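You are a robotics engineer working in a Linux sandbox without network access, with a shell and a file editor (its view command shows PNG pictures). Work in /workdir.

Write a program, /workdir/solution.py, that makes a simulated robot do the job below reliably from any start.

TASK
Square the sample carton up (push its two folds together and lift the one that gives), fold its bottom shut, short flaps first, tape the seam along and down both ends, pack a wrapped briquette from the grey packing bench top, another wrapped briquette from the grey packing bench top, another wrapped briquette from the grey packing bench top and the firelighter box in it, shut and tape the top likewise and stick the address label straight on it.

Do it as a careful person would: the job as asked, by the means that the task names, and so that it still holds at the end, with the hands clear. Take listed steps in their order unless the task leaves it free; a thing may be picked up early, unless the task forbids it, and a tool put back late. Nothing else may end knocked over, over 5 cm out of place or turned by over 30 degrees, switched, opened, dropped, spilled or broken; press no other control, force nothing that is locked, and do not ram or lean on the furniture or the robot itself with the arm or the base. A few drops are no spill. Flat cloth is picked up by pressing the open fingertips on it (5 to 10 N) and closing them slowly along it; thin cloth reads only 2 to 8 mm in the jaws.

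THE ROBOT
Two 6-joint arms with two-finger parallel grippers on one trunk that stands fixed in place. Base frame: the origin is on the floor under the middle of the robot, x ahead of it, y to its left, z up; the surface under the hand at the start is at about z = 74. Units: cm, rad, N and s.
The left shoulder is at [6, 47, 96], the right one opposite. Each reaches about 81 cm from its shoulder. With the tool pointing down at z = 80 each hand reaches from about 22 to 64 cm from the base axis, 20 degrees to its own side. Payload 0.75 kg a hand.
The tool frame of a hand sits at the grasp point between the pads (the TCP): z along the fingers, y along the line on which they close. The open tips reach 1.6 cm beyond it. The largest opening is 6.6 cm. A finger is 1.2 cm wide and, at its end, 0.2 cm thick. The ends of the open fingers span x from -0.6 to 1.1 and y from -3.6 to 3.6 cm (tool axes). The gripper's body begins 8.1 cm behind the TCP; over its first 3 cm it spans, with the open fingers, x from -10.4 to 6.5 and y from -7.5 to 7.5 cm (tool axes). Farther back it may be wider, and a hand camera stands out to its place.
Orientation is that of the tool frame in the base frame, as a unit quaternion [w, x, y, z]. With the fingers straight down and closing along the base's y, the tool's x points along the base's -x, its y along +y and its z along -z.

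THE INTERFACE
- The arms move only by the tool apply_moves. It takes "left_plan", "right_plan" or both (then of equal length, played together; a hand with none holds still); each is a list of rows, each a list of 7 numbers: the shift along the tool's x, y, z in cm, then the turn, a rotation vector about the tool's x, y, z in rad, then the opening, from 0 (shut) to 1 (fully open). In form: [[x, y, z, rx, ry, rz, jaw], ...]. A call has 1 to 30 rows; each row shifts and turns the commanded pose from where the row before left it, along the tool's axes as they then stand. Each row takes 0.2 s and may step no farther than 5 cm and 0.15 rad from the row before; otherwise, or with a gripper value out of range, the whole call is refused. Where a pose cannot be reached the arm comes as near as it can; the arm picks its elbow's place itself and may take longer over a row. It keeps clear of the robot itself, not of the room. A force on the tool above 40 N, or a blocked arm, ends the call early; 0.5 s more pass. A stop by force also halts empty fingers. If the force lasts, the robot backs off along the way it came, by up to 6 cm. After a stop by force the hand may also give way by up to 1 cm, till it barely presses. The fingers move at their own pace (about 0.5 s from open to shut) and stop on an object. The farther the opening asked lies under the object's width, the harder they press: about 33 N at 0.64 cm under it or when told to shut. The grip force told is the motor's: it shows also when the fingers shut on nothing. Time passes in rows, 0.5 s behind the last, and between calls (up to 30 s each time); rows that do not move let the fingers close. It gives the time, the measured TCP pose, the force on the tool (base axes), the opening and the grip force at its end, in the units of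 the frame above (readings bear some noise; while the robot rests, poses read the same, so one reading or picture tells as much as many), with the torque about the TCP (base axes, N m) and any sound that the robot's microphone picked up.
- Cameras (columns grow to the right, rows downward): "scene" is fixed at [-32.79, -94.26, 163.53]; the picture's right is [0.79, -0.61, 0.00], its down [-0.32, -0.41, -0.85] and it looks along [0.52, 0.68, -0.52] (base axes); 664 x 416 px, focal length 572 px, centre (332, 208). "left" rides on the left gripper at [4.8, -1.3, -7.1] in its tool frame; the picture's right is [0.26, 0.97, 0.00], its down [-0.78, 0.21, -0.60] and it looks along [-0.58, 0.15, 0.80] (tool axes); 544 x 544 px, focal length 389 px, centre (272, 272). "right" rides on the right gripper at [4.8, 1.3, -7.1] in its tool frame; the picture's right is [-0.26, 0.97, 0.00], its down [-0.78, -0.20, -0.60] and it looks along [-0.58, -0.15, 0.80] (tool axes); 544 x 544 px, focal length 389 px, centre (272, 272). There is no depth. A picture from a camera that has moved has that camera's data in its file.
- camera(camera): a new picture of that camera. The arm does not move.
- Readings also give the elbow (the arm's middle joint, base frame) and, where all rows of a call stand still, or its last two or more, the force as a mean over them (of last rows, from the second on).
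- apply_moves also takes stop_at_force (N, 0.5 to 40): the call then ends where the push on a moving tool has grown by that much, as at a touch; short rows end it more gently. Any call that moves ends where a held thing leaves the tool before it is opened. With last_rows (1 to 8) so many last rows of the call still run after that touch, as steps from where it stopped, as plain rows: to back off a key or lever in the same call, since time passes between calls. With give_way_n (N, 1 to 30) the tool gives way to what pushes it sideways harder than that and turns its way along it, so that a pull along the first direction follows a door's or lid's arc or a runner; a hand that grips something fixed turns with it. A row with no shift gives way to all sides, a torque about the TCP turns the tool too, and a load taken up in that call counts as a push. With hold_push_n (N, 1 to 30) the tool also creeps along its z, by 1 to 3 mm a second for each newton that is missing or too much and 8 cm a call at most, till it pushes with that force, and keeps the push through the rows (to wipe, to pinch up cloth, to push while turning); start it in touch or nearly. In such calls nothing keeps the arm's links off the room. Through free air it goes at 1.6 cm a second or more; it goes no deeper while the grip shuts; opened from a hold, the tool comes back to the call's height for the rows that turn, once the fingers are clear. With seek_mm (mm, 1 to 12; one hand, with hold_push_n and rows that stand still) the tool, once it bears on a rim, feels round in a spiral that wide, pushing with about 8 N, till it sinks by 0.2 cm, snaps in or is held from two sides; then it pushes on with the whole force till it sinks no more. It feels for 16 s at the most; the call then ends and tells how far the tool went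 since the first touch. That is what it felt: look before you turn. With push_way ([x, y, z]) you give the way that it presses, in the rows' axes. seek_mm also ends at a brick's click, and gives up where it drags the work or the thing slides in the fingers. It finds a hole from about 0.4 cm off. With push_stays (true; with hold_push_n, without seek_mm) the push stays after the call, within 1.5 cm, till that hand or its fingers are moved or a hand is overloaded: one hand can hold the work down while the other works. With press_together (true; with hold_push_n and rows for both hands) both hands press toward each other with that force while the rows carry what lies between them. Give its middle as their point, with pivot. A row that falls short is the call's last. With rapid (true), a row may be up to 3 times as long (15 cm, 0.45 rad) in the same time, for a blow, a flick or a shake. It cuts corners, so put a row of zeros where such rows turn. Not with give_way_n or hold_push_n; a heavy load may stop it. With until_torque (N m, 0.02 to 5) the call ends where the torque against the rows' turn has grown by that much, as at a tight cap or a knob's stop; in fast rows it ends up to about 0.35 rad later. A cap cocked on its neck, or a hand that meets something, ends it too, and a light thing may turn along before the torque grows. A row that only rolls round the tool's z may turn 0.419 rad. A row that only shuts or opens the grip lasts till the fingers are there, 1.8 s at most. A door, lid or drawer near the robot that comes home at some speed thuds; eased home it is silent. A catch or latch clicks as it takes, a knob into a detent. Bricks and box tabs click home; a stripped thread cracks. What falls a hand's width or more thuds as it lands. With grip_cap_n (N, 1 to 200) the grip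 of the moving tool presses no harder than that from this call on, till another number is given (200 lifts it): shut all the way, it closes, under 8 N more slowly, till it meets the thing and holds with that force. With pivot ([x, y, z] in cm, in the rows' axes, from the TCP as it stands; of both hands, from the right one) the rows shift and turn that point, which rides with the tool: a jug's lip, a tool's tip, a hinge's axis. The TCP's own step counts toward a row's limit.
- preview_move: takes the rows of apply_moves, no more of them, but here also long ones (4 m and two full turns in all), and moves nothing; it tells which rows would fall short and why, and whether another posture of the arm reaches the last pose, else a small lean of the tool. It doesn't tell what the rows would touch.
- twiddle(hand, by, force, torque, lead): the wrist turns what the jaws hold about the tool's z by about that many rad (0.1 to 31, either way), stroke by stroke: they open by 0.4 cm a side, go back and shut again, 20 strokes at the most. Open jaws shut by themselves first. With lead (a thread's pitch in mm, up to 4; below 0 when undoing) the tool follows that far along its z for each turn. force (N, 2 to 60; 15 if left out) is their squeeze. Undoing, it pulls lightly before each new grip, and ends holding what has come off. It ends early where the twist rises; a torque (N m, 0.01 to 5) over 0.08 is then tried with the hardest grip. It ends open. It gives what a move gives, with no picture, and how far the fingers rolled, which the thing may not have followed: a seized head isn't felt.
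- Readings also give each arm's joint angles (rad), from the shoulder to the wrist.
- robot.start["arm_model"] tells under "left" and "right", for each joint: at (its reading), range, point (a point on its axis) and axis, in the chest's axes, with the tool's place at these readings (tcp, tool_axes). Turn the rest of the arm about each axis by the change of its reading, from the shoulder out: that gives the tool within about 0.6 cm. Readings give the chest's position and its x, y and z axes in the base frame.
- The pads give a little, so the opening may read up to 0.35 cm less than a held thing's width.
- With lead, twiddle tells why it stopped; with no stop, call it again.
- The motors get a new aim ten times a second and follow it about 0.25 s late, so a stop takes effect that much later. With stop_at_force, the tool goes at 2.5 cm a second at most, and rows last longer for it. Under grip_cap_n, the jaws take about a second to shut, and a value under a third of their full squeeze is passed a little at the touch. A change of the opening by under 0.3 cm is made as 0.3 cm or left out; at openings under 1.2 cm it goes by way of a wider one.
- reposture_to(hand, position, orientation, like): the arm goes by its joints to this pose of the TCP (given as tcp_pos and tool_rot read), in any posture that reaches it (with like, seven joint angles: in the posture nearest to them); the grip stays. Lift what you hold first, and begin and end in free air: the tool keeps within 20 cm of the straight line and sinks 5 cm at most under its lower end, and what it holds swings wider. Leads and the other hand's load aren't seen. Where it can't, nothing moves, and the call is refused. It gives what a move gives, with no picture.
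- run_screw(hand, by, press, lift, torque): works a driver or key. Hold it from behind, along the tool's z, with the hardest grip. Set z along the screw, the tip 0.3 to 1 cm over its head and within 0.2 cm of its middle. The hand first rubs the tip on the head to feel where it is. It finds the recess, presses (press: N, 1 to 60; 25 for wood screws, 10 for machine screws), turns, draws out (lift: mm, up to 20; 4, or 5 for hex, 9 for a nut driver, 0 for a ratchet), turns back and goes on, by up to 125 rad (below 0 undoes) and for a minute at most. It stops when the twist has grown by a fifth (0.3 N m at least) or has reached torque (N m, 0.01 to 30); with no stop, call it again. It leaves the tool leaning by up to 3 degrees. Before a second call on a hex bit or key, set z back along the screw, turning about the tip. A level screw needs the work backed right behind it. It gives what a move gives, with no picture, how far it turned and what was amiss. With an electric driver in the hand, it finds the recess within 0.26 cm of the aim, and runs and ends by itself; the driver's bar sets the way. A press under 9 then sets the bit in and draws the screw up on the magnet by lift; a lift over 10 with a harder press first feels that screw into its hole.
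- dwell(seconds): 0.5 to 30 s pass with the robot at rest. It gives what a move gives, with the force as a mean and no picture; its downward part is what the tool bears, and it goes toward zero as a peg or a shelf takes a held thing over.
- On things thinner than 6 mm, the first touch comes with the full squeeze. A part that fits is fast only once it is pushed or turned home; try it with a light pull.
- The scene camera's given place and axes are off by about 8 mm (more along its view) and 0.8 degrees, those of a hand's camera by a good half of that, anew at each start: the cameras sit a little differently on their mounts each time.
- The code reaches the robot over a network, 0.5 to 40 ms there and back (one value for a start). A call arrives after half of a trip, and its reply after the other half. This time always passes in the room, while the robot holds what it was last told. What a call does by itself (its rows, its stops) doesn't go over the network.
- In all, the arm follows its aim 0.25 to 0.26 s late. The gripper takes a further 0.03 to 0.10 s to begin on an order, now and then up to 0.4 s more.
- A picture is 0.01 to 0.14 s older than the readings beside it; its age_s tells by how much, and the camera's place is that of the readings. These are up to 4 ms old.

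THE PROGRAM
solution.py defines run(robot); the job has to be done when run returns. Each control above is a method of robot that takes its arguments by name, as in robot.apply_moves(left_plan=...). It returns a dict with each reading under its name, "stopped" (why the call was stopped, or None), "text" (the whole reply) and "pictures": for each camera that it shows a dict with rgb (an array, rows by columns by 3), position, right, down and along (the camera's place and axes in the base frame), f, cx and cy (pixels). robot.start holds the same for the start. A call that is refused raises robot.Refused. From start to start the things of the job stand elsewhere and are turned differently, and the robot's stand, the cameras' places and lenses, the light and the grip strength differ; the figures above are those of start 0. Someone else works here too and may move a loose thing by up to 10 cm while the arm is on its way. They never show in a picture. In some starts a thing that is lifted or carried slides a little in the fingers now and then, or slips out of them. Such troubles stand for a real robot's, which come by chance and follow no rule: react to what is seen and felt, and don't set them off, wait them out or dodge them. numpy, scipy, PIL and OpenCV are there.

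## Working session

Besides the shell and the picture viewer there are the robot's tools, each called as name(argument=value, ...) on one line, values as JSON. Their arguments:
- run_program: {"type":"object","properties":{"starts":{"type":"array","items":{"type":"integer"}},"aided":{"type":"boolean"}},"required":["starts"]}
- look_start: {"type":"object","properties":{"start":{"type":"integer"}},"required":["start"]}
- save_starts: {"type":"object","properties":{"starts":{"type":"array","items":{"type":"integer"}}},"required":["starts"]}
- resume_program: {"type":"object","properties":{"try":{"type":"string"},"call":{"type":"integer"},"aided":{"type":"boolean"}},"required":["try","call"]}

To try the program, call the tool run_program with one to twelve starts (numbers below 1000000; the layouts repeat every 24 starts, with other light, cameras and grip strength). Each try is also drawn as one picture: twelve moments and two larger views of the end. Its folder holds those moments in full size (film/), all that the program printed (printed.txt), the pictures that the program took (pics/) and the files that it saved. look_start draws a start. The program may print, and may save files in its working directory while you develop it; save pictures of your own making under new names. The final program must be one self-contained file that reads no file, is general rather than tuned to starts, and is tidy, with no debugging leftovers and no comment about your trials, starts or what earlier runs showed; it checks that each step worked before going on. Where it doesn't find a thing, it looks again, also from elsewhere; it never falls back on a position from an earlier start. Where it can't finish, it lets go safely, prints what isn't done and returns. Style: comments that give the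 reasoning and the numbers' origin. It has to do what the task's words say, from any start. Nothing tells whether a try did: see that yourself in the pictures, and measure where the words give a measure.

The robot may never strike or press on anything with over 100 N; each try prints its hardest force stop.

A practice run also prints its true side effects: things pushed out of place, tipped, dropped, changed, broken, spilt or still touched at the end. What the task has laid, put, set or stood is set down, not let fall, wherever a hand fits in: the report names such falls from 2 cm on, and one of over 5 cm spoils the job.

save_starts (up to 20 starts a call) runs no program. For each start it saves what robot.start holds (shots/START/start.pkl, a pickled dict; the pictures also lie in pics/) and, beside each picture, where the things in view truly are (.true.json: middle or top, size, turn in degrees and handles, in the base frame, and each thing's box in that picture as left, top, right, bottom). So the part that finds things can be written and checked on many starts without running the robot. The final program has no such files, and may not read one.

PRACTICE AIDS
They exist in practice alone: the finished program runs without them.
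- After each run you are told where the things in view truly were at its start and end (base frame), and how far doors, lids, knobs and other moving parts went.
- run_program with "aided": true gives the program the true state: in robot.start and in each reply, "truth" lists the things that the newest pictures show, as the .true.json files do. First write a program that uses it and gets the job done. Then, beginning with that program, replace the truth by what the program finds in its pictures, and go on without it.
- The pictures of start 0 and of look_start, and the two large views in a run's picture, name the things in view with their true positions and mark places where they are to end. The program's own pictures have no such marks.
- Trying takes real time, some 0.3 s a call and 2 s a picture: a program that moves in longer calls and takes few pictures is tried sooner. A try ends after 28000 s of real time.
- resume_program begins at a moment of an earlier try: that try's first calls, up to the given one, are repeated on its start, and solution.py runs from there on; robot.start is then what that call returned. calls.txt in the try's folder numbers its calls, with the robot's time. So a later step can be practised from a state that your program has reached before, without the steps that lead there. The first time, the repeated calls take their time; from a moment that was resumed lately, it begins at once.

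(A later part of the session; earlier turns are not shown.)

```bash
cd /workdir && cat src2/c_bot.py
```

```text
# ----------------------------------------------------------------------------------------------
# Both arms: checked moves among the known things
# ----------------------------------------------------------------------------------------------

# The robot's own plate (front edge and top triangulated from hand pictures), the arms' feet on
# it, and the camera pole.
PLATE = 17.7
ROBOT_BODY = [block(Pose(), (-30, -62, 70), (PLATE, 62, 83.6)),
              block(Pose(), (-2, 39, 83), (14, 55, 93)), block(Pose(), (-2, -55, 83), (14, -39, 93)),
              block(Pose(), (1, 42, 93), (11, 52, 101)), block(Pose(), (1, -52, 93), (11, -42, 101)),
              block(Pose(), (-30, -8, 83), (-6, 8, 170))]


class Mover:
    def __init__(self, robot):
        self.robot, self.reply = robot, robot.start
        self.arms = {hand: Arm(hand) for hand in HANDS}
        self.world = {"bench": [block(Pose(), (0, -150, 0), (150, 150, BENCH))], "robot": ROBOT_BODY}
        self.heard = ""  # the sounds of the last move
        self.random = np.random.default_rng(0)

    # -- readings

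    def joints(self, hand):
        return np.delete(np.array(self.reply[hand + "_joint angles"], float), 2)

    def where(self, hand):
        return self.arms[hand].tool(self.joints(hand))

    def aim(self, hand):
        return self.arms[hand].tool()

    def opening(self, hand):
        return self.reply[hand + "_finger_gap"]

    # -- commands

    def settle(self, hand, q=None, push=np.zeros(6)):
        """Send the arm to q (or where it is) by an absolute command, so that its aim is known."""
        arm = self.arms[hand]
        q = self.joints(hand) if q is None else q
        command = q - arm.sag(q, push)
        pose = arm.tool(command, true=False)
        x, y, z, w = Rotation.from_matrix(pose.R).as_quat()
        with contextlib.suppress(self.robot.Refused):  # then it is as near there as it can come
            self.reply = self.robot.reposture_to(hand=hand, position=pose.p.tolist(),
                                                 orientation=[w, x, y, z],
                                                 like=np.insert(command, 2, 0).tolist())
        arm.q, arm.push, arm.sent, arm.trend = q, push, pose, np.zeros(6)

    def play(self, paths, rest=0):
        """Run {hand: (joint rows, gaps, pushes)} and then `rest` still rows."""
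        first, count = 0, max(len(path[0]) for path in paths.values()) + rest
        self.heard = ""
        while first < count:
            plans = {}
            for hand, (Q, gaps, pushes) in paths.items():
                arm, rows = self.arms[hand], []
                for i in np.minimum(np.arange(first, min(first + 30, count)), len(Q) - 1):
                    arm.trend = np.clip(arm.trend + (Q[i] - arm.q) / .003, -1, 1)
                    arm.q, arm.gap, arm.push = Q[i], float(gaps[i]), pushes[i]
                    command = arm.q - arm.sag(arm.q, arm.push) + DEAD_BAND * arm.trend
                    pose = arm.tool(command, true=False)
                    row, arm.sent = arm.sent.inv() @ pose, pose
                    rows.append([*row.p.tolist(), *rotvec(row.R).tolist(), arm.gap / OPEN])
                plans[hand + "_plan"] = rows
            self.reply = self.robot.apply_moves(**plans)
            self.heard += str(self.reply.get("heard", ""))
            if self.reply["stopped"]:
                for hand, arm in self.arms.items():  # a stop makes both aim where they stand
                    arm.q, arm.push = self.joints(hand), np.zeros(6)
                    arm.sent = arm.tool(arm.q - arm.sag(arm.q), true=False)
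                raise Trouble(self.reply["stopped"])
            # The robot gives up on a row that rolls a nearly straight wrist. Going there by the
            # joints gets past it.
            short = [re.search(r"\d+", str(note)) for key, note in self.reply.items()
                     if "out of reach" in key]
            first += int(short[0].group()) + 1 if short else 30
            for hand, (Q, _, pushes) in paths.items() if short else ():
                i = min(first, len(Q)) - 1
                self.settle(hand, Q[i], pushes[i])

    def aims(self, hand, way):
        """A way may be a pose, an aim or a list of them; a gap holds till the next is given."""
        gap, full = self.arms[hand].gap, []
        for point in way if isinstance(way, list) else [way]:
            point = copy.copy(point) if isinstance(point, Aim) else Aim(point)
            gap = point.gap = gap if point.gap is None else point.gap
            full.append(point)
        return full

    def go(self, step=2.0, turn=0.1, rest=0, **ways):
        """Move in straight lines through the given aims, `step` cm and `turn` rad a row."""
        for hand, way in ways.items():
            ways[hand] = self.aims(hand, self.aim(hand)) + self.aims(hand, way)
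            ways[hand][0].push = self.arms[hand].push
        paths, cuts = {}, 1
        for hand, (P, R, gaps, pushes) in interpolate(ways, step, turn).items():
            Q = self.arms[hand].solve(P, R, self.arms[hand].q[3])
            if joint_room(Q[1:]) < -0.2:
                raise Trouble(f"the {hand} arm cannot reach along its way")
            paths[hand] = np.clip(Q, JOINT_LOW + .01, JOINT_HIGH - .01), gaps, pushes
            cuts = np.maximum(cuts, np.ceil(np.abs(np.diff(Q, axis=0)).max(1) / .2))
        times = np.r_[0, np.cumsum(cuts)]  # no joint is to turn by more than 0.2 rad in a row
        self.play({hand: [interp1d(times, column, axis=0)(np.arange(1, times[-1] + 1))
                          for column in path] for hand, path in paths.items()}, rest)

    def grip(self, hand, gap):
        arm = self.arms[hand]
        self.play({hand: ([arm.q], [gap], [arm.push])}, rest=3)
        return self.opening(hand)

    def lag(self, hand):
        return self.aim(hand).p - self.where(hand).p

    def needed_force(self, hand, most):
        """The force that the hand should be told to exert, to make good most of its lag."""
        arm = self.arms[hand]
        give = [arm.tool(arm.q + arm.sag(arm.q) - arm.sag(arm.q, np.r_[newton, 0, 0, 0])).p - arm.tool().p
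                for newton in (X, Y, Z)]
        # 0.15 cm/N is added, so that friction does not call for much force where the arm is stiff.
        force = arm.push[:3] + .8 * np.linalg.solve(give + .15 * np.eye(3), self.lag(hand))
        return force * most / max(norm(force), most)

    # -- planning

    def hull(self, hand, Q=None, gaps=None):
        arm = self.arms[hand]
        gaps = self.opening(hand) if gaps is None or len(arm.load) else gaps
        return arm.spheres(arm.q if Q is None else Q, gaps)

    def clearance(self, hull, other=None, touch=(), poke=(), ignore=()):
        """For each row, the room round an arm.

        Fingers and load may meet the things in `touch`, the fingertips alone those in `poke`.
        """
        centres, radii = hull
        room, n = np.full(len(centres), 99.0), np.arange(len(radii))
        for name, boxes in self.world.items():
            if name not in ignore:
                part = ((n >= FINGERS) & (n < ARM) if name in touch else
                        (n != 0) & (n != len(FINGER)) if name in poke else n)
                wide = radii + 1.7 * (name == "robot") * (n < ARM)  # it keeps that far from itself
                room = np.minimum(room, (box_distance(centres[:, part], boxes) - wide[part]).min(1))
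        if other is not None:
            apart = norm(centres[:, :, None] - other[0][:, None]) - radii[:, None] - other[1]
            room = np.minimum(room, apart.min((1, 2)) - 1)  # the robot keeps about 1 cm itself
        return room

    def rate(self, ways, beat=-99.0, **kinds):
        """Least room (cm) along ways that are played together, and the joint angles along them.

        A joint's room counts as 1 cm for each 0.05 rad. Of equally good postures the one nearer
        to the present one wins. Ways that cannot `beat` a given room are not looked at in full.
        """
        rows = interpolate({hand: self.aims(hand, way) for hand, way in ways.items()}, 2.5, .2)
        room, paths = 99.0, {}
        for hand, (P, R, *_) in rows.items():
            arm = self.arms[hand]
            both = [arm.solve(P, R, flip=flip) for flip in (1, -1)]
            paths[hand] = max(both, key=lambda Q: min(joint_room(Q), .2) - .003 * norm(Q[0] - arm.q))
            room = min(room, 20 * joint_room(paths[hand]), wrist_room(paths[hand]))
        other = None
        for hand, Q in paths.items():
            if room > beat:
                hull = self.hull(hand, Q, rows[hand][2])
                room, other = min(room, self.clearance(hull, other, **kinds).min()), hull
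        return room, paths

    def roomiest(self, options, make, enough=1.5, need=0.0, **kinds):
        """The first option whose ways, make(*option), have enough room, or else the roomiest.

        Gives the room and the option, which is None if none has what is needed.
        """
        most, best = need, None
        for option in options:
            room = self.rate(make(*option), beat=most, **kinds)[0]
            if room > most:
                most, best = room, option
            if room >= enough:
                break
        return most, best

    def choose(self, what, *args, **kinds):
        best = self.roomiest(*args, **kinds)[1]
        if best is None:
            raise Trouble(f"there is no room to {what}")
        return best

    def plan(self, what, options, make, *limits, **kinds):
        return make(*self.choose(what, options, make, *limits, **kinds))

    @contextlib.contextmanager
    def keeping_out(self, *boxes):
        self.world["kept free"] = list(boxes)
        try:
            yield
        finally:
            del self.world["kept free"]

    def choose_pair(self, what, options, make, enough=1.5, need=0.0, **kinds):
        """An option for each hand's way, make(hand, *option), such that the two go together."""
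        options = list(options)
        good = [sorted(options, key=lambda o: -min(enough, self.rate({hand: make(hand, *o)}, need,
                                                                     **kinds)[0]))[:5]
                for hand in HANDS]
        pair = self.choose(what, itertools.product(*good),
                           lambda *two: {hand: make(hand, *o) for hand, o in zip(HANDS, two)},
                           enough, need, **kinds)
        return dict(zip(HANDS, pair))

    def route(self, hand, goal, gap, margin):
        """Postures from here to the goal, joined by clear straight lines in joint space."""
        arm, other = self.arms[hand], self.hull(OTHER[hand])
        start = arm.q
        ends = np.array([start, goal])
        tight = self.clearance(self.hull(hand, ends, gap), other) - .15

        def clear(a, b):
            Q = np.linspace(a, b, int(norm((b - a) * vec(55, 55, 45, 18, 25, 14)) / 2) + 2)
            # The robot is given poses, so it cannot be told to roll a straight wrist.
            if np.abs(Q[:, 4]).min() < .15 and abs(b[3] - a[3]) > abs(b[4] - a[4]) + .05:
                return False
            if -arm.chain(Q)[1][:, 2, 2].min() > sin(arm.steepest) + .001:
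                return False
            # Near its ends a route need only be as clear as they are.
            need = np.minimum(margin, (tight + 4 * norm(Q[:, None] - ends)).min(1))
            return bool((self.clearance(self.hull(hand, Q, gap), other) >= need).all())

        if clear(start, goal):
            return [start, goal]
        trees = [[start]], [[goal]]  # each entry is a route from that tree's root
        for n in range(500):
            # Detours begin small and lean upward (shoulder back), where the free air is.
            spread = min(1, .15 + n / 100)
            via = start + self.random.uniform() * (goal - start)
            via += spread * self.random.normal((0, -.4, -.2, 0, 0, 0), (.4, .35, .4, .8, .7, .8))
            via = np.clip(via, JOINT_LOW + vec(1.2, .5, .5, .1, .1, .1), JOINT_HIGH - .1)
            joined = []
            for tree in trees:
                for branch in sorted(tree, key=lambda b: norm(b[-1] - via) + .2 * len(b))[:2]:
                    if clear(branch[-1], via):
                        tree.append(branch + [via])
                        joined.append(branch)
                        break
            if len(joined) == 2:
                points, k = joined[0] + [via] + joined[1][::-1], 1
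                while k < len(points) - 1:
                    if clear(points[k - 1], points[k + 1]):
                        del points[k]
                    else:
                        k += 1
                return points
        return None

    def travel(self, hand, goal, gap=None):
        """Go through free air to a posture, easing in and out so that the arm does not swing."""
        arm = self.arms[hand]
        gap = arm.gap if gap is None else gap
        margin = 4.5 if len(arm.load) else 2.5  # a load may have turned in the fingers
        route, rows = functools.partial(self.route, hand, goal, max(gap, self.opening(hand))), []
        points = route(margin) or route(1)
        if not points:
            raise Trouble(f"the {hand} arm finds no clear way")
            P, R = arm.chain(np.linspace(a, b, 21))[:2]
            turn = Rotation.from_matrix(R[:-1].transpose(0, 2, 1) @ R[1:]).magnitude().max()
            n = max(20 * norm(np.diff(P, axis=0)).max() / 4, 20 * turn / .125,
                    np.abs(b - a).max() / .15)  # within a row's 5 cm and 0.15 rad
            steps = np.r_[.4, np.ones(math.ceil(max(n - .8, 0))), .4]
            rows += [a + (b - a) * t for t in np.cumsum(steps) / steps.sum()]
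        self.play({hand: (rows, [gap] * len(rows), np.zeros((len(rows), 6)))})
        if np.abs(self.joints(hand) - goal).max() > .05:
            self.settle(hand, goal)

    def retreat(self, hand):
        """Draw a hand straight out of a tight place, the way that gains most room."""
        here, other = self.aim(hand), self.hull(OTHER[hand])
        if self.clearance(self.hull(hand), other)[0] < 1:
            def gain(shift):
                path = self.arms[hand].solve(here.p + np.outer((.2, .5, 1), shift),
                                             np.array([here.R] * 3), self.arms[hand].q[3])
                room = self.clearance(self.hull(hand, path), other)
                return np.minimum(room, 2).sum() + min(0, 200 * joint_room(path))

            ways = [-here.z, Z, Z - here.z, self.arms[hand].shoulder - here.p] + [Z + heading(b) for b in range(0, 360, 60)]
            self.go(**{hand: here + max(5 * unit(ways), key=gain)})

    def park(self, hand):
        self.retreat(hand)
        self.travel(hand, vec(.25, -.3, 1.75, 0, 1.65, 0))  # high up, before its own shoulder

    def begin(self, ways):
        """Bring the hands to the first poses of their ways. An idle hand makes way."""
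        paths = self.rate(ways, beat=99)[1]

        def room(hand):
            path = paths[hand] if len(ways) == 1 else paths[hand][0]
            return self.clearance(self.hull(hand, path), self.hull(OTHER[hand]), ignore=self.world).min()

        for n, hand in enumerate(sorted(ways, key=room, reverse=True)):
            if n == 0 and room(hand) < 4 and not self.arms[OTHER[hand]].push.any():
                self.park(OTHER[hand])
            self.retreat(hand)
            self.travel(hand, paths[hand][0], self.aims(hand, ways[hand])[0].gap)

    def follow(self, ways, **how):
        self.begin(ways)
        self.go(**{hand: way[1:] for hand, way in ways.items()}, **how)

    def wait(self, seconds):
        self.reply = self.robot.dwell(seconds=seconds)
```

```bash
cd /workdir && cat src2/h_ways.py; cat src2/z_dev.py; cat m mk.py
```

```text
# ----------------------------------------------------------------------------------------------
# Ways of the hands on the carton. All angles are in degrees.
# ----------------------------------------------------------------------------------------------

BALL = FINGER[0, :3] * vec(1, 0, 1)  # the middle of the shut fingertips' round end
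TOE, HEEL = vec(-.3, 0, 1.6), vec(.8, 0, 1.6)  # the tips' edges; the heel is on the camera's side


def lean(toward, degrees):
    """Tool axes with the fingers leaning from straight down, and the camera underneath."""
    return axes(toward * sin(degrees) - Z * cos(degrees), y=np.cross(Z, toward))


def poke(point, toward, degrees, roll, force=(0, 0, 0)):
    """The aim that has the shut fingertips at a point.

    Hard presses are made with the tips edge-on: pressed flatwise, a thin tip catches in the card.
    """
    return Aim(placed(lean(heading(toward), degrees) @ about(Z, roll), BALL, point), 0, force)


def squaring_ways(carton, right_lean):
    """Each hand sets both fingertips against a fold; the right fold is the one that gives.

    The fingers taper by 20 degrees. Leaning by more, the left ones bear on the lower layer of card
    and leave the upper one free to rise. The creases keep only a little over half of a bend, so
    the carton is then rocked onto its lower crease and pushed on to its stop at 135 degrees.
    Each stage is the skew, then (along, up, lean) for each hand.
    """
    def rocked(skew, rock, left, right, spare=.2):
        return (skew, (LENGTH * (cos(rock) - .5) + spare, LENGTH * sin(rock) + .2, left),
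                (-LENGTH / 2 - WIDTH * cos(skew - rock) - spare, WIDTH * sin(skew - rock) - .7, right))

    fold, up = LENGTH / 2 + WIDTH / 2 * cos(carton.skew), max(WIDTH * sin(carton.skew) - .7, -.2)
    stop = (fold + .6, -.15, 0)
    stages = [(180, (fold + .9, 5, 0), (-fold - 1.2, up + 5, 0)), (180, stop, (-fold - 1.2, up, 0)),
              (5, stop, (-16, -.2, 0)), (20, stop, (-14.9, 6, 0)), (36, stop, (-13.9, 9.5, 0)),
              rocked(53, 8, 30, 18), rocked(80, 18, 40, 30), rocked(100, 23, 48, 35),
              rocked(116, 26, 48, 35), rocked(126, 36, 50, 40),
              *[rocked(90 + rock, rock, 52, 45) for rock in (44, 51, 41, 25)],
              rocked(100, 10, 50, 40), rocked(92, 2, 50, 40, 2.5), rocked(98, 8, 50, 40, 4)]
    stages = [stage for stage in stages if stage[0] > 1.3 * carton.skew]
    if carton.skew > 40:  # half open already: it has to be squeezed before it can be rocked
        stages.insert(2, rocked(carton.skew + 12, 0, 30, 18))
    middle, x = flat(carton.pose.p, 0).p + .35 * Z, carton.pose.x
    return {hand: [Aim(placed(lean(-side * x, max(tilt, first)), TOE,
                              middle + along * x + up * Z), OPEN)
                   for along, up, tilt in (stage[side] for stage in stages)]
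            for hand, side, first in zip(HANDS, (1, -1), (24, right_lean))}


def turning_way(carton, goal, degrees, hand, spin_, first, last):
    """One hand's part in lifting the carton between its short walls and rolling it to `goal`.

    The open fingertips press with 10 N, enough for the packed carton's 4.5 N. They stand `spin_`
    round from the walls' level, and rock on the wall from the `first` slope to the `last`, which
    keeps the hand above the bench at both ends.
    """
    side, start, up = 1 if hand == "left" else -1, carton.pose, about(X, spin_) @ Z
    rest, outline = rotvec(goal.R @ (start.R @ about(X, degrees)).T), carton.at(Pose()).points()

    def hold(pose, t, out=0.0, force=0):
        slope = first + (last - first) * t
        R = axes(-side * X * cos(slope) - up * sin(slope), x=-up)
        on_wall = placed(R, TOE if slope > 0 else HEEL, side * (LENGTH / 2 + BOARD + out) * X)
        return Aim(pose @ on_wall, OPEN, -side * force * pose.x)

    way = [hold(start, 0, 2.5), hold(start, 0), hold(start, 0, force=10)]
    for t in np.linspace(0, 1, max(abs(degrees) // 15, 2) + 1):
        pose = Pose(start.p + (goal.p - start.p) * t, rot(rest * t) @ start.R @ about(X, degrees * t))
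        lift = BENCH + 1.7 - (pose @ outline)[:, 2].min()
        if abs(degrees) > 90:  # the gripper's mount swings through underneath
            lift = max(lift, BENCH + 14 * min(1, 1.5 - t) - pose.p[2])
        way.append(hold(pose + lift * Z, t, force=10))
    return way + [hold(goal, 1, force=10), hold(goal, 1), hold(goal, 1, 2.5)]


def short_flap_way(carton, i, most, roll):
    """Push a short flap in, halfway up, and follow it back. The hand steepens as the flap dips."""
    inward = bearing(carton.wall(i)[0].y)
    way = [poke(carton.flap(carton.up, i, a) @ (0, -.8, 4), inward, np.interp(a, (0, most), (50, 151 - most)), roll)
           for a in (-25, 0, 20, 45, 70, 90, 101, most, 101, 90, 70, 50)]
    return way + [way[-1].pose.back(4) + 3 * Z]


def crease_way(carton, i, way_round, stages):
    """The jaws astride a short wall, the inner one on its flap. Stages: (inward, up, opening).

    Leaning by 11 degrees lifts the gripper's mount over the long flap.
    """
    frame = carton.wall(i)[0]
    R = axes(-Z, y=way_round * frame.y) @ about(Y, -11)
    crease = frame.p + SHORT_HINGE * Z - 1.6 * unit(R[:, 0] * vec(1, 1, 0))
    return [Aim(placed(R, (TOE + HEEL) / 2, crease + inward * frame.y + up * Z), gap)
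            for inward, up, gap in stages]


def hook(carton, i, way, degrees, slant, roll, force=0):
    """The shut fingers lie over a long flap's edge to draw it in (way 1) or out (-1).

    They meet an upright flap with their slope, so that part of the force goes down into the bench
    and the light carton does not slide. `slant` turns them in that slope's plane.
    """
    ahead, bent = way * carton.wall(i)[0].y, way * degrees
    slope = min(np.interp(bent, (-24, 0, 50, 90), (20, 38, 38, 22)), 38 if way > 0 else 25)
    tilt, between = slope - 20, max(slope - bent, 0)  # the fingers taper by 20 degrees
    R = about(ahead * cos(slope) - Z * sin(slope), slant) @ lean(-ahead, tilt) @ about(Z, roll)
    flap = carton.flap(carton.up, i, degrees)
    off = .65 + (FLAP - 5.8) * math.tan(math.radians(min(between, 52)))
    point = flap @ (0, -BOARD / 2 - way * off, 5.8) - 5.5 * carton.pose.x  # where both hands reach
    return Aim(placed(R, BALL, point), 0, force * (way * flap.y * cos(between) - flap.z * sin(between)))


def hook_way(carton, i, goal, slant, roll):
    now, way = carton.flaps[carton.up][i], np.sign(goal)
    aims = [hook(carton, i, way, a, slant, roll) for a in np.linspace(now, goal, 9)]
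    behind = aims[0].pose - 1.8 * way * carton.wall(i)[0].y
    return [Aim(behind + 4 * Z, 0), behind, *aims, aims[-1].pose + 8 * Z]


def pinch_way(carton, i, degrees, height, roll):
    """The jaws take a long flap, opposite to where `hook` meets the other one, and press it down."""
    flap, x = carton.flap(carton.up, i), carton.pose.x
    R = axes(x * sin(degrees) - flap.z * cos(degrees), y=np.cross(flap.z, x)) @ about(Z, roll)
    return [Aim(placed(R, BALL, flap @ (0, -BOARD / 2, height + up) - 5.5 * x), gap, -force * Z)
            for up, gap, force in ((5, 4, 0), (0, 4, 0), (0, 4, 0), *[(0, 0, 0)] * 4, (0, 0, 20))]


def packing_ways(lid, n, hold, way_round):
    """The goods go side by side across the floor, which leaves the short flaps room to dip.

    Upright, the gripper's rail fits only over the middle 6 cm. So the two ends are filled first,
    with the hand rolled. Stages: (along, up from the bench, roll).
    """
    along, up, roll = ((7.8, 3.2, 33), (-7.8, 3.2, -33), (3.1, 2.6, 8), (-2.4, 2.3, -4))[n]
    part = .7 if n < 2 else 1
    stages = [(part * along, 20, part * roll), (part * along, up + 3.6, part * roll),
              *[(along, up + more, roll) for more in (2.4, 1.2, 0)]]
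    return {"left": [Aim(lid @ Pose((along, 0, up - 2 * LID), about(Y, -roll) @ about(Z, way_round)) @ hold.pose, 0)
                     for along, up, roll in stages]}


# The gun is held across the handle, next to its head, which is as near as the fingers get to its
# weight (3.5 N). The roller's radius is 1.15 cm.
GUN_HOLD = Aim(Pose((6, 0, 1), lean(-X, -3)), 5.5)
GUN_ROLLER, GUN_MIDDLE = vec(23.1, -3.7, 0), vec(11.5, 1, 0)
# The roller's tracks, as (along the seam, above its height on the lid, the gun's tilt ahead, force
# along, force up). Tape sticks from about 5 N on. Unrolling it makes the roller trail by over 1 cm,
# so it is lifted well past each edge before it presses again. Each leg ends with such a new press.
END = LENGTH / 2 + BOARD + 1.15
READY = ((9, 7, 28, 0, 0),)
TO_FAR_WALL = ((10, 0, 15, 1.5, -7), (13.5, 0, 18, 1.5, -2), (14.5, .5, 30, 1, 0), (14, .5, 72, 1, 0),
               (13.6, -2.9, 75, 0, -1), (END, -2.9, 75, 0, -1), (END, -2.9, 75, -5.5, -1))
TACK = (((8, 3.5, 35, 0, 0), (-1, 4, 25, 0, 0), (-1, 0, 25, 0, 0), (-1, 0, 25, 0, -7)), TO_FAR_WALL)
STRIP = (((8, 3.5, 35, 0, 0), (0, 4, 25, 0, 0), (-13, 5, -5, 0, 0), (-14.7, 4, -35, 0, 0), (-14.2, -6.1, -35, 0, 0), (-END, -6.1, -35, 0, 0),
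          (-END, -6.1, -35, 6.5, 0)),
         ((-END, -1.6, -35, 6.5, 1), (-12.6, -1.6, -35, 0, 1), (-12.8, 1.6, -20, 0, 1), (-9.3, 1.3, 5, 1, 0),
          (-9.3, 0, 5, 1, 0), (-9.3, 0, 5, 1, -7)), TO_FAR_WALL)
TAIL = -5.9  # the roller's height that gives the leaflet's 5 cm of tape down the far wall
AWAY = ((16, TAIL, 45, 0, 0), (20, 9, 45, 0, 0))


def tipping_way(gun, hold, degrees, shift, turn, slope=0):
    """Roll the gun about its handle while the bench bears its head, and slide and turn it."""
    level = rotvec(axes(heading(bearing(gun.x)) - slope * Z, x=Z) @ axes(gun.x, x=Z).T)
    return [resting(Pose(gun.p + t * shift,
                         about(Z, t * turn) @ rot(t * level) @ gun.R @ about(X, t * degrees))) @ hold.pose
            for t in np.linspace(0, 1, 7)]


def gun_way(lid, in_hand, track):
    """The left hand's way for a track of the roller; in_hand is the gun's pose in the tool frame."""
    way = []
    for along, up, tilt, push, lift in track:
        gun = placed(about(lid.y, tilt) @ axes(lid.y, x=-Z), GUN_ROLLER, lid @ (along, 0, up + 1.15))
        tool = gun @ in_hand.inv()
        aim = Aim(tool, 0, push * lid.x + lift * Z, in_hand @ GUN_ROLLER)
        aim.push += Aim(tool, 0, 3.5 * Z, in_hand @ GUN_MIDDLE).push
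        # The pads twist by 3.5 degrees for each N m.
        aim.pose = tool.turned(about(lid.y, .035 * aim.push[3:] @ lid.y), tool.p)
        way.append(aim)
    return way


def nip(label, way_round, swing, along=0.0, up=0.0, slope=20, gap=None):
    """The fingertips above and below a label's pose, 1 cm in from its end.

    `swing` turns the hand in the plane of its pads, which makes no difference to the label.
    """
    R = axes(label.x * cos(slope) - Z * sin(slope), y=way_round * Z) @ about(Y, way_round * swing)
    return Aim(placed(R, (TOE + HEEL) / 2, label @ (along - 4.7, 0, up)), gap)


def peeling_way(*how):
    return [nip(*how, -2.5, 1.1, 24, 3), nip(*how, 0, 0, 23),
            *[nip(*how, *at, gap=0) for at in ((0, 2.5), (-1, 4), (-3, 6), (-5, 9))]]


def laying_way(*how):
    """The label hangs by 34 degrees, so its far end sticks first; the hand swings down round that."""
    return [*[nip(*how, *at, gap=0) for at in
              ((1.7, 10), (1.7, 6.5), (1.5, 5), (.7, 3.5, 22), (.2, 2, 25), (0, 1, 27))],
            *[nip(*how, *at, 27, 1.2) for at in ((0, 1.3), (-5.3, 1.3), (-6, 5))]]


# ---- development hooks (never part of the final file)
import pickle, time, copy
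np.set_printoptions(precision=2, suppress=True, linewidth=170)
import builtins,os
def print(*a,**k):
    if os.path.exists('/workdir/d2.py') and os.getcwd().startswith('/workdir') and 'runs' not in os.getcwd() and not LIVE: return builtins.print(*a,**k)
    with open('out.txt','a') as f: builtins.print(*a,file=f)
LIVE=[]
def plain(o):
    if isinstance(o,Pose): return ('Pose',o.p,o.R)
    if type(o).__name__ in globals() and hasattr(o,'__dict__') and type(o).__module__==Pose.__module__: return ('Obj',type(o).__name__,plain(o.__dict__))
    if isinstance(o,dict): return {k:plain(v) for k,v in o.items()}
    if isinstance(o,(list,tuple)): return type(o)(plain(v) for v in o)
    return copy.deepcopy(o)
def unplain(o):
    if isinstance(o,tuple) and len(o)==3 and isinstance(o[0],str):
        if o[0]=='Pose': return Pose(o[1],o[2])
        if o[0]=='Obj':
            x=object.__new__(globals()[o[1]]);x.__dict__.update(unplain(o[2]));return x
    if isinstance(o,dict): return {k:unplain(v) for k,v in o.items()}
    if isinstance(o,(list,tuple)): return type(o)(unplain(v) for v in o)
    return o
class Spy:
    def __init__(s,robot):
        s._r=robot;s.start=robot.start;s.Refused=robot.Refused;s.n=0;s.log=[];s.pics=[];s.states={};s.job=None;s.truth={};s.verbose=True
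        s.take(robot.start)
    def take(s,r):
        s.fresh={}
        for t in r.get('truth') or []: s.fresh.setdefault(t['name'].replace('sample carton ',''),t)
        s.truth.update(s.fresh)
    def __getattr__(s,name):
        def call(**kw):
            r=getattr(s._r,name)(**kw);s.n+=1;j=s.job
            s.states[s.n]=plain({k:v for k,v in j.__dict__.items() if k not in("roll_gun",'robot','reply','views','shots')})
            if name=='camera':
                pic=dict(r['pictures'][kw['camera']]);s.take(r)
                pic.update(cam=kw['camera'],n=s.n,truth=r.get('truth'),read={k:v for k,v in j.reply.items() if k not in('pictures','truth','text','arm_model')});s.pics.append(pic)
            else:
                s.log.append((s.n,name,{k:v for k,v in r.items() if k not in('pictures','truth','text')}))
                extra={k:v for k,v in r.items() if not k.startswith(('left_','right_','chest')) and k not in('t','text','truth','pictures','stopped') and 'allow' not in k and 'stop' not in k}
                for h in HANDS:
                    if h+'_plan' in kw and (s.verbose or r['stopped'] or extra):
                        a=j.arms[h];m=a.tool(np.delete(r[h+'_joint angles'],2));c=a.tool()
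                        print(f'#{s.n} {h[0]}',c.p.round(1),'d',(m.p-c.p).round(1),'r%.1f'%np.degrees(norm(rotvec(m.R.T@c.R))),'F',np.round(r[h+'_ft_force']),'g',r[h+'_finger_gap'],(r['stopped'] or '')[:90],extra or '')
                if name=='reposture_to' and s.n>2: print(f'#{s.n} reposture',kw['hand'],np.array(j.reply[kw['hand']+'_joint angles'])-kw['like'])
            return r
        return call
def angles(j,*cams):
    s=j.robot;T={}
    for c in cams: s.camera(camera=c);T.update(s.fresh)
    if not cams: T=s.fresh
    s.last=T
    d={''.join(w[0] for w in k.split()[:2]):t['now'] for k,t in T.items() if 'now' in t}
    w=d.pop('bw',None);w=None if w is None else round(180-w,1);w=d.pop('lw',w);w=d.pop('rw',w)
    print('   #%d wall'%s.n,w,' '.join(f'{k}={v:.0f}' for k,v in sorted(d.items(),key=lambda kv:kv[0][::-1])),*[(t.get('centre',t.get('top')),t.get('yaw'),t.get('tilt')) for k,t in T.items() if k in('sample carton',)])
STATE=None
def run(robot):
    LIVE.append(1);spy=Spy(robot);j=spy.job=globals().get('Job',Mover)(spy)
    try:
        if STATE:
            spy.n=STATE[0];j.__dict__.update(unplain(STATE[1]))
            for a in j.arms.values(): a.__dict__.setdefault('steepest',90)
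            if 'left_tcp_pos' not in j.reply: j.reply=spy.dwell(seconds=.5)
        main(j)
    except BaseException:
        import traceback;print(traceback.format_exc());raise
    finally: pickle.dump(dict(log=spy.log,pics=spy.pics,states=spy.states),open('log.pkl','wb'))
def usecal(j,st=18):
    C={18:(([.12,.1,-.3,.07,.72,2.3],[.14,.03,-.18]),([.39,.06,.18,-1.08,-.07,1.4],[.13,-.1,-.18]))}[st]
    for h,c in zip(HANDS,C): j.arms[h].offset=np.radians(c[0]);j.arms[h].shift=vec(*c[1])
#!/bin/bash
cd /workdir; python3 mk.py exp/dv.py exp/o.py "$@"
import sys,pickle,glob,os
# mk.py [final] exp/x.py [run[:start] call]
a=sys.argv[1:];files=[x for x in a if x.endswith('.py')];rest=[x for x in a if not x.endswith('.py') and x!='final']
src=sorted(glob.glob('/workdir/src2/*.py'))
if 'final' in a: src=[s for s in src if 'z_dev' not in s]
t=''.join(open(f).read() for f in src)+''.join('\n'+open(f).read() for f in files)
if rest:
    r=rest[0].split(':');d=glob.glob(f'/workdir/runs/{int(r[0]):03d}_start{r[1] if len(r)>1 else "*"}')[0]
    st=pickle.load(open(d+'/log.pkl','rb'))['states'][int(rest[1])]
    t+=f'\nSTATE=pickle.loads({pickle.dumps((int(rest[1]),st))!r})\n'
open('/workdir/solution.py','w').write(t)
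```

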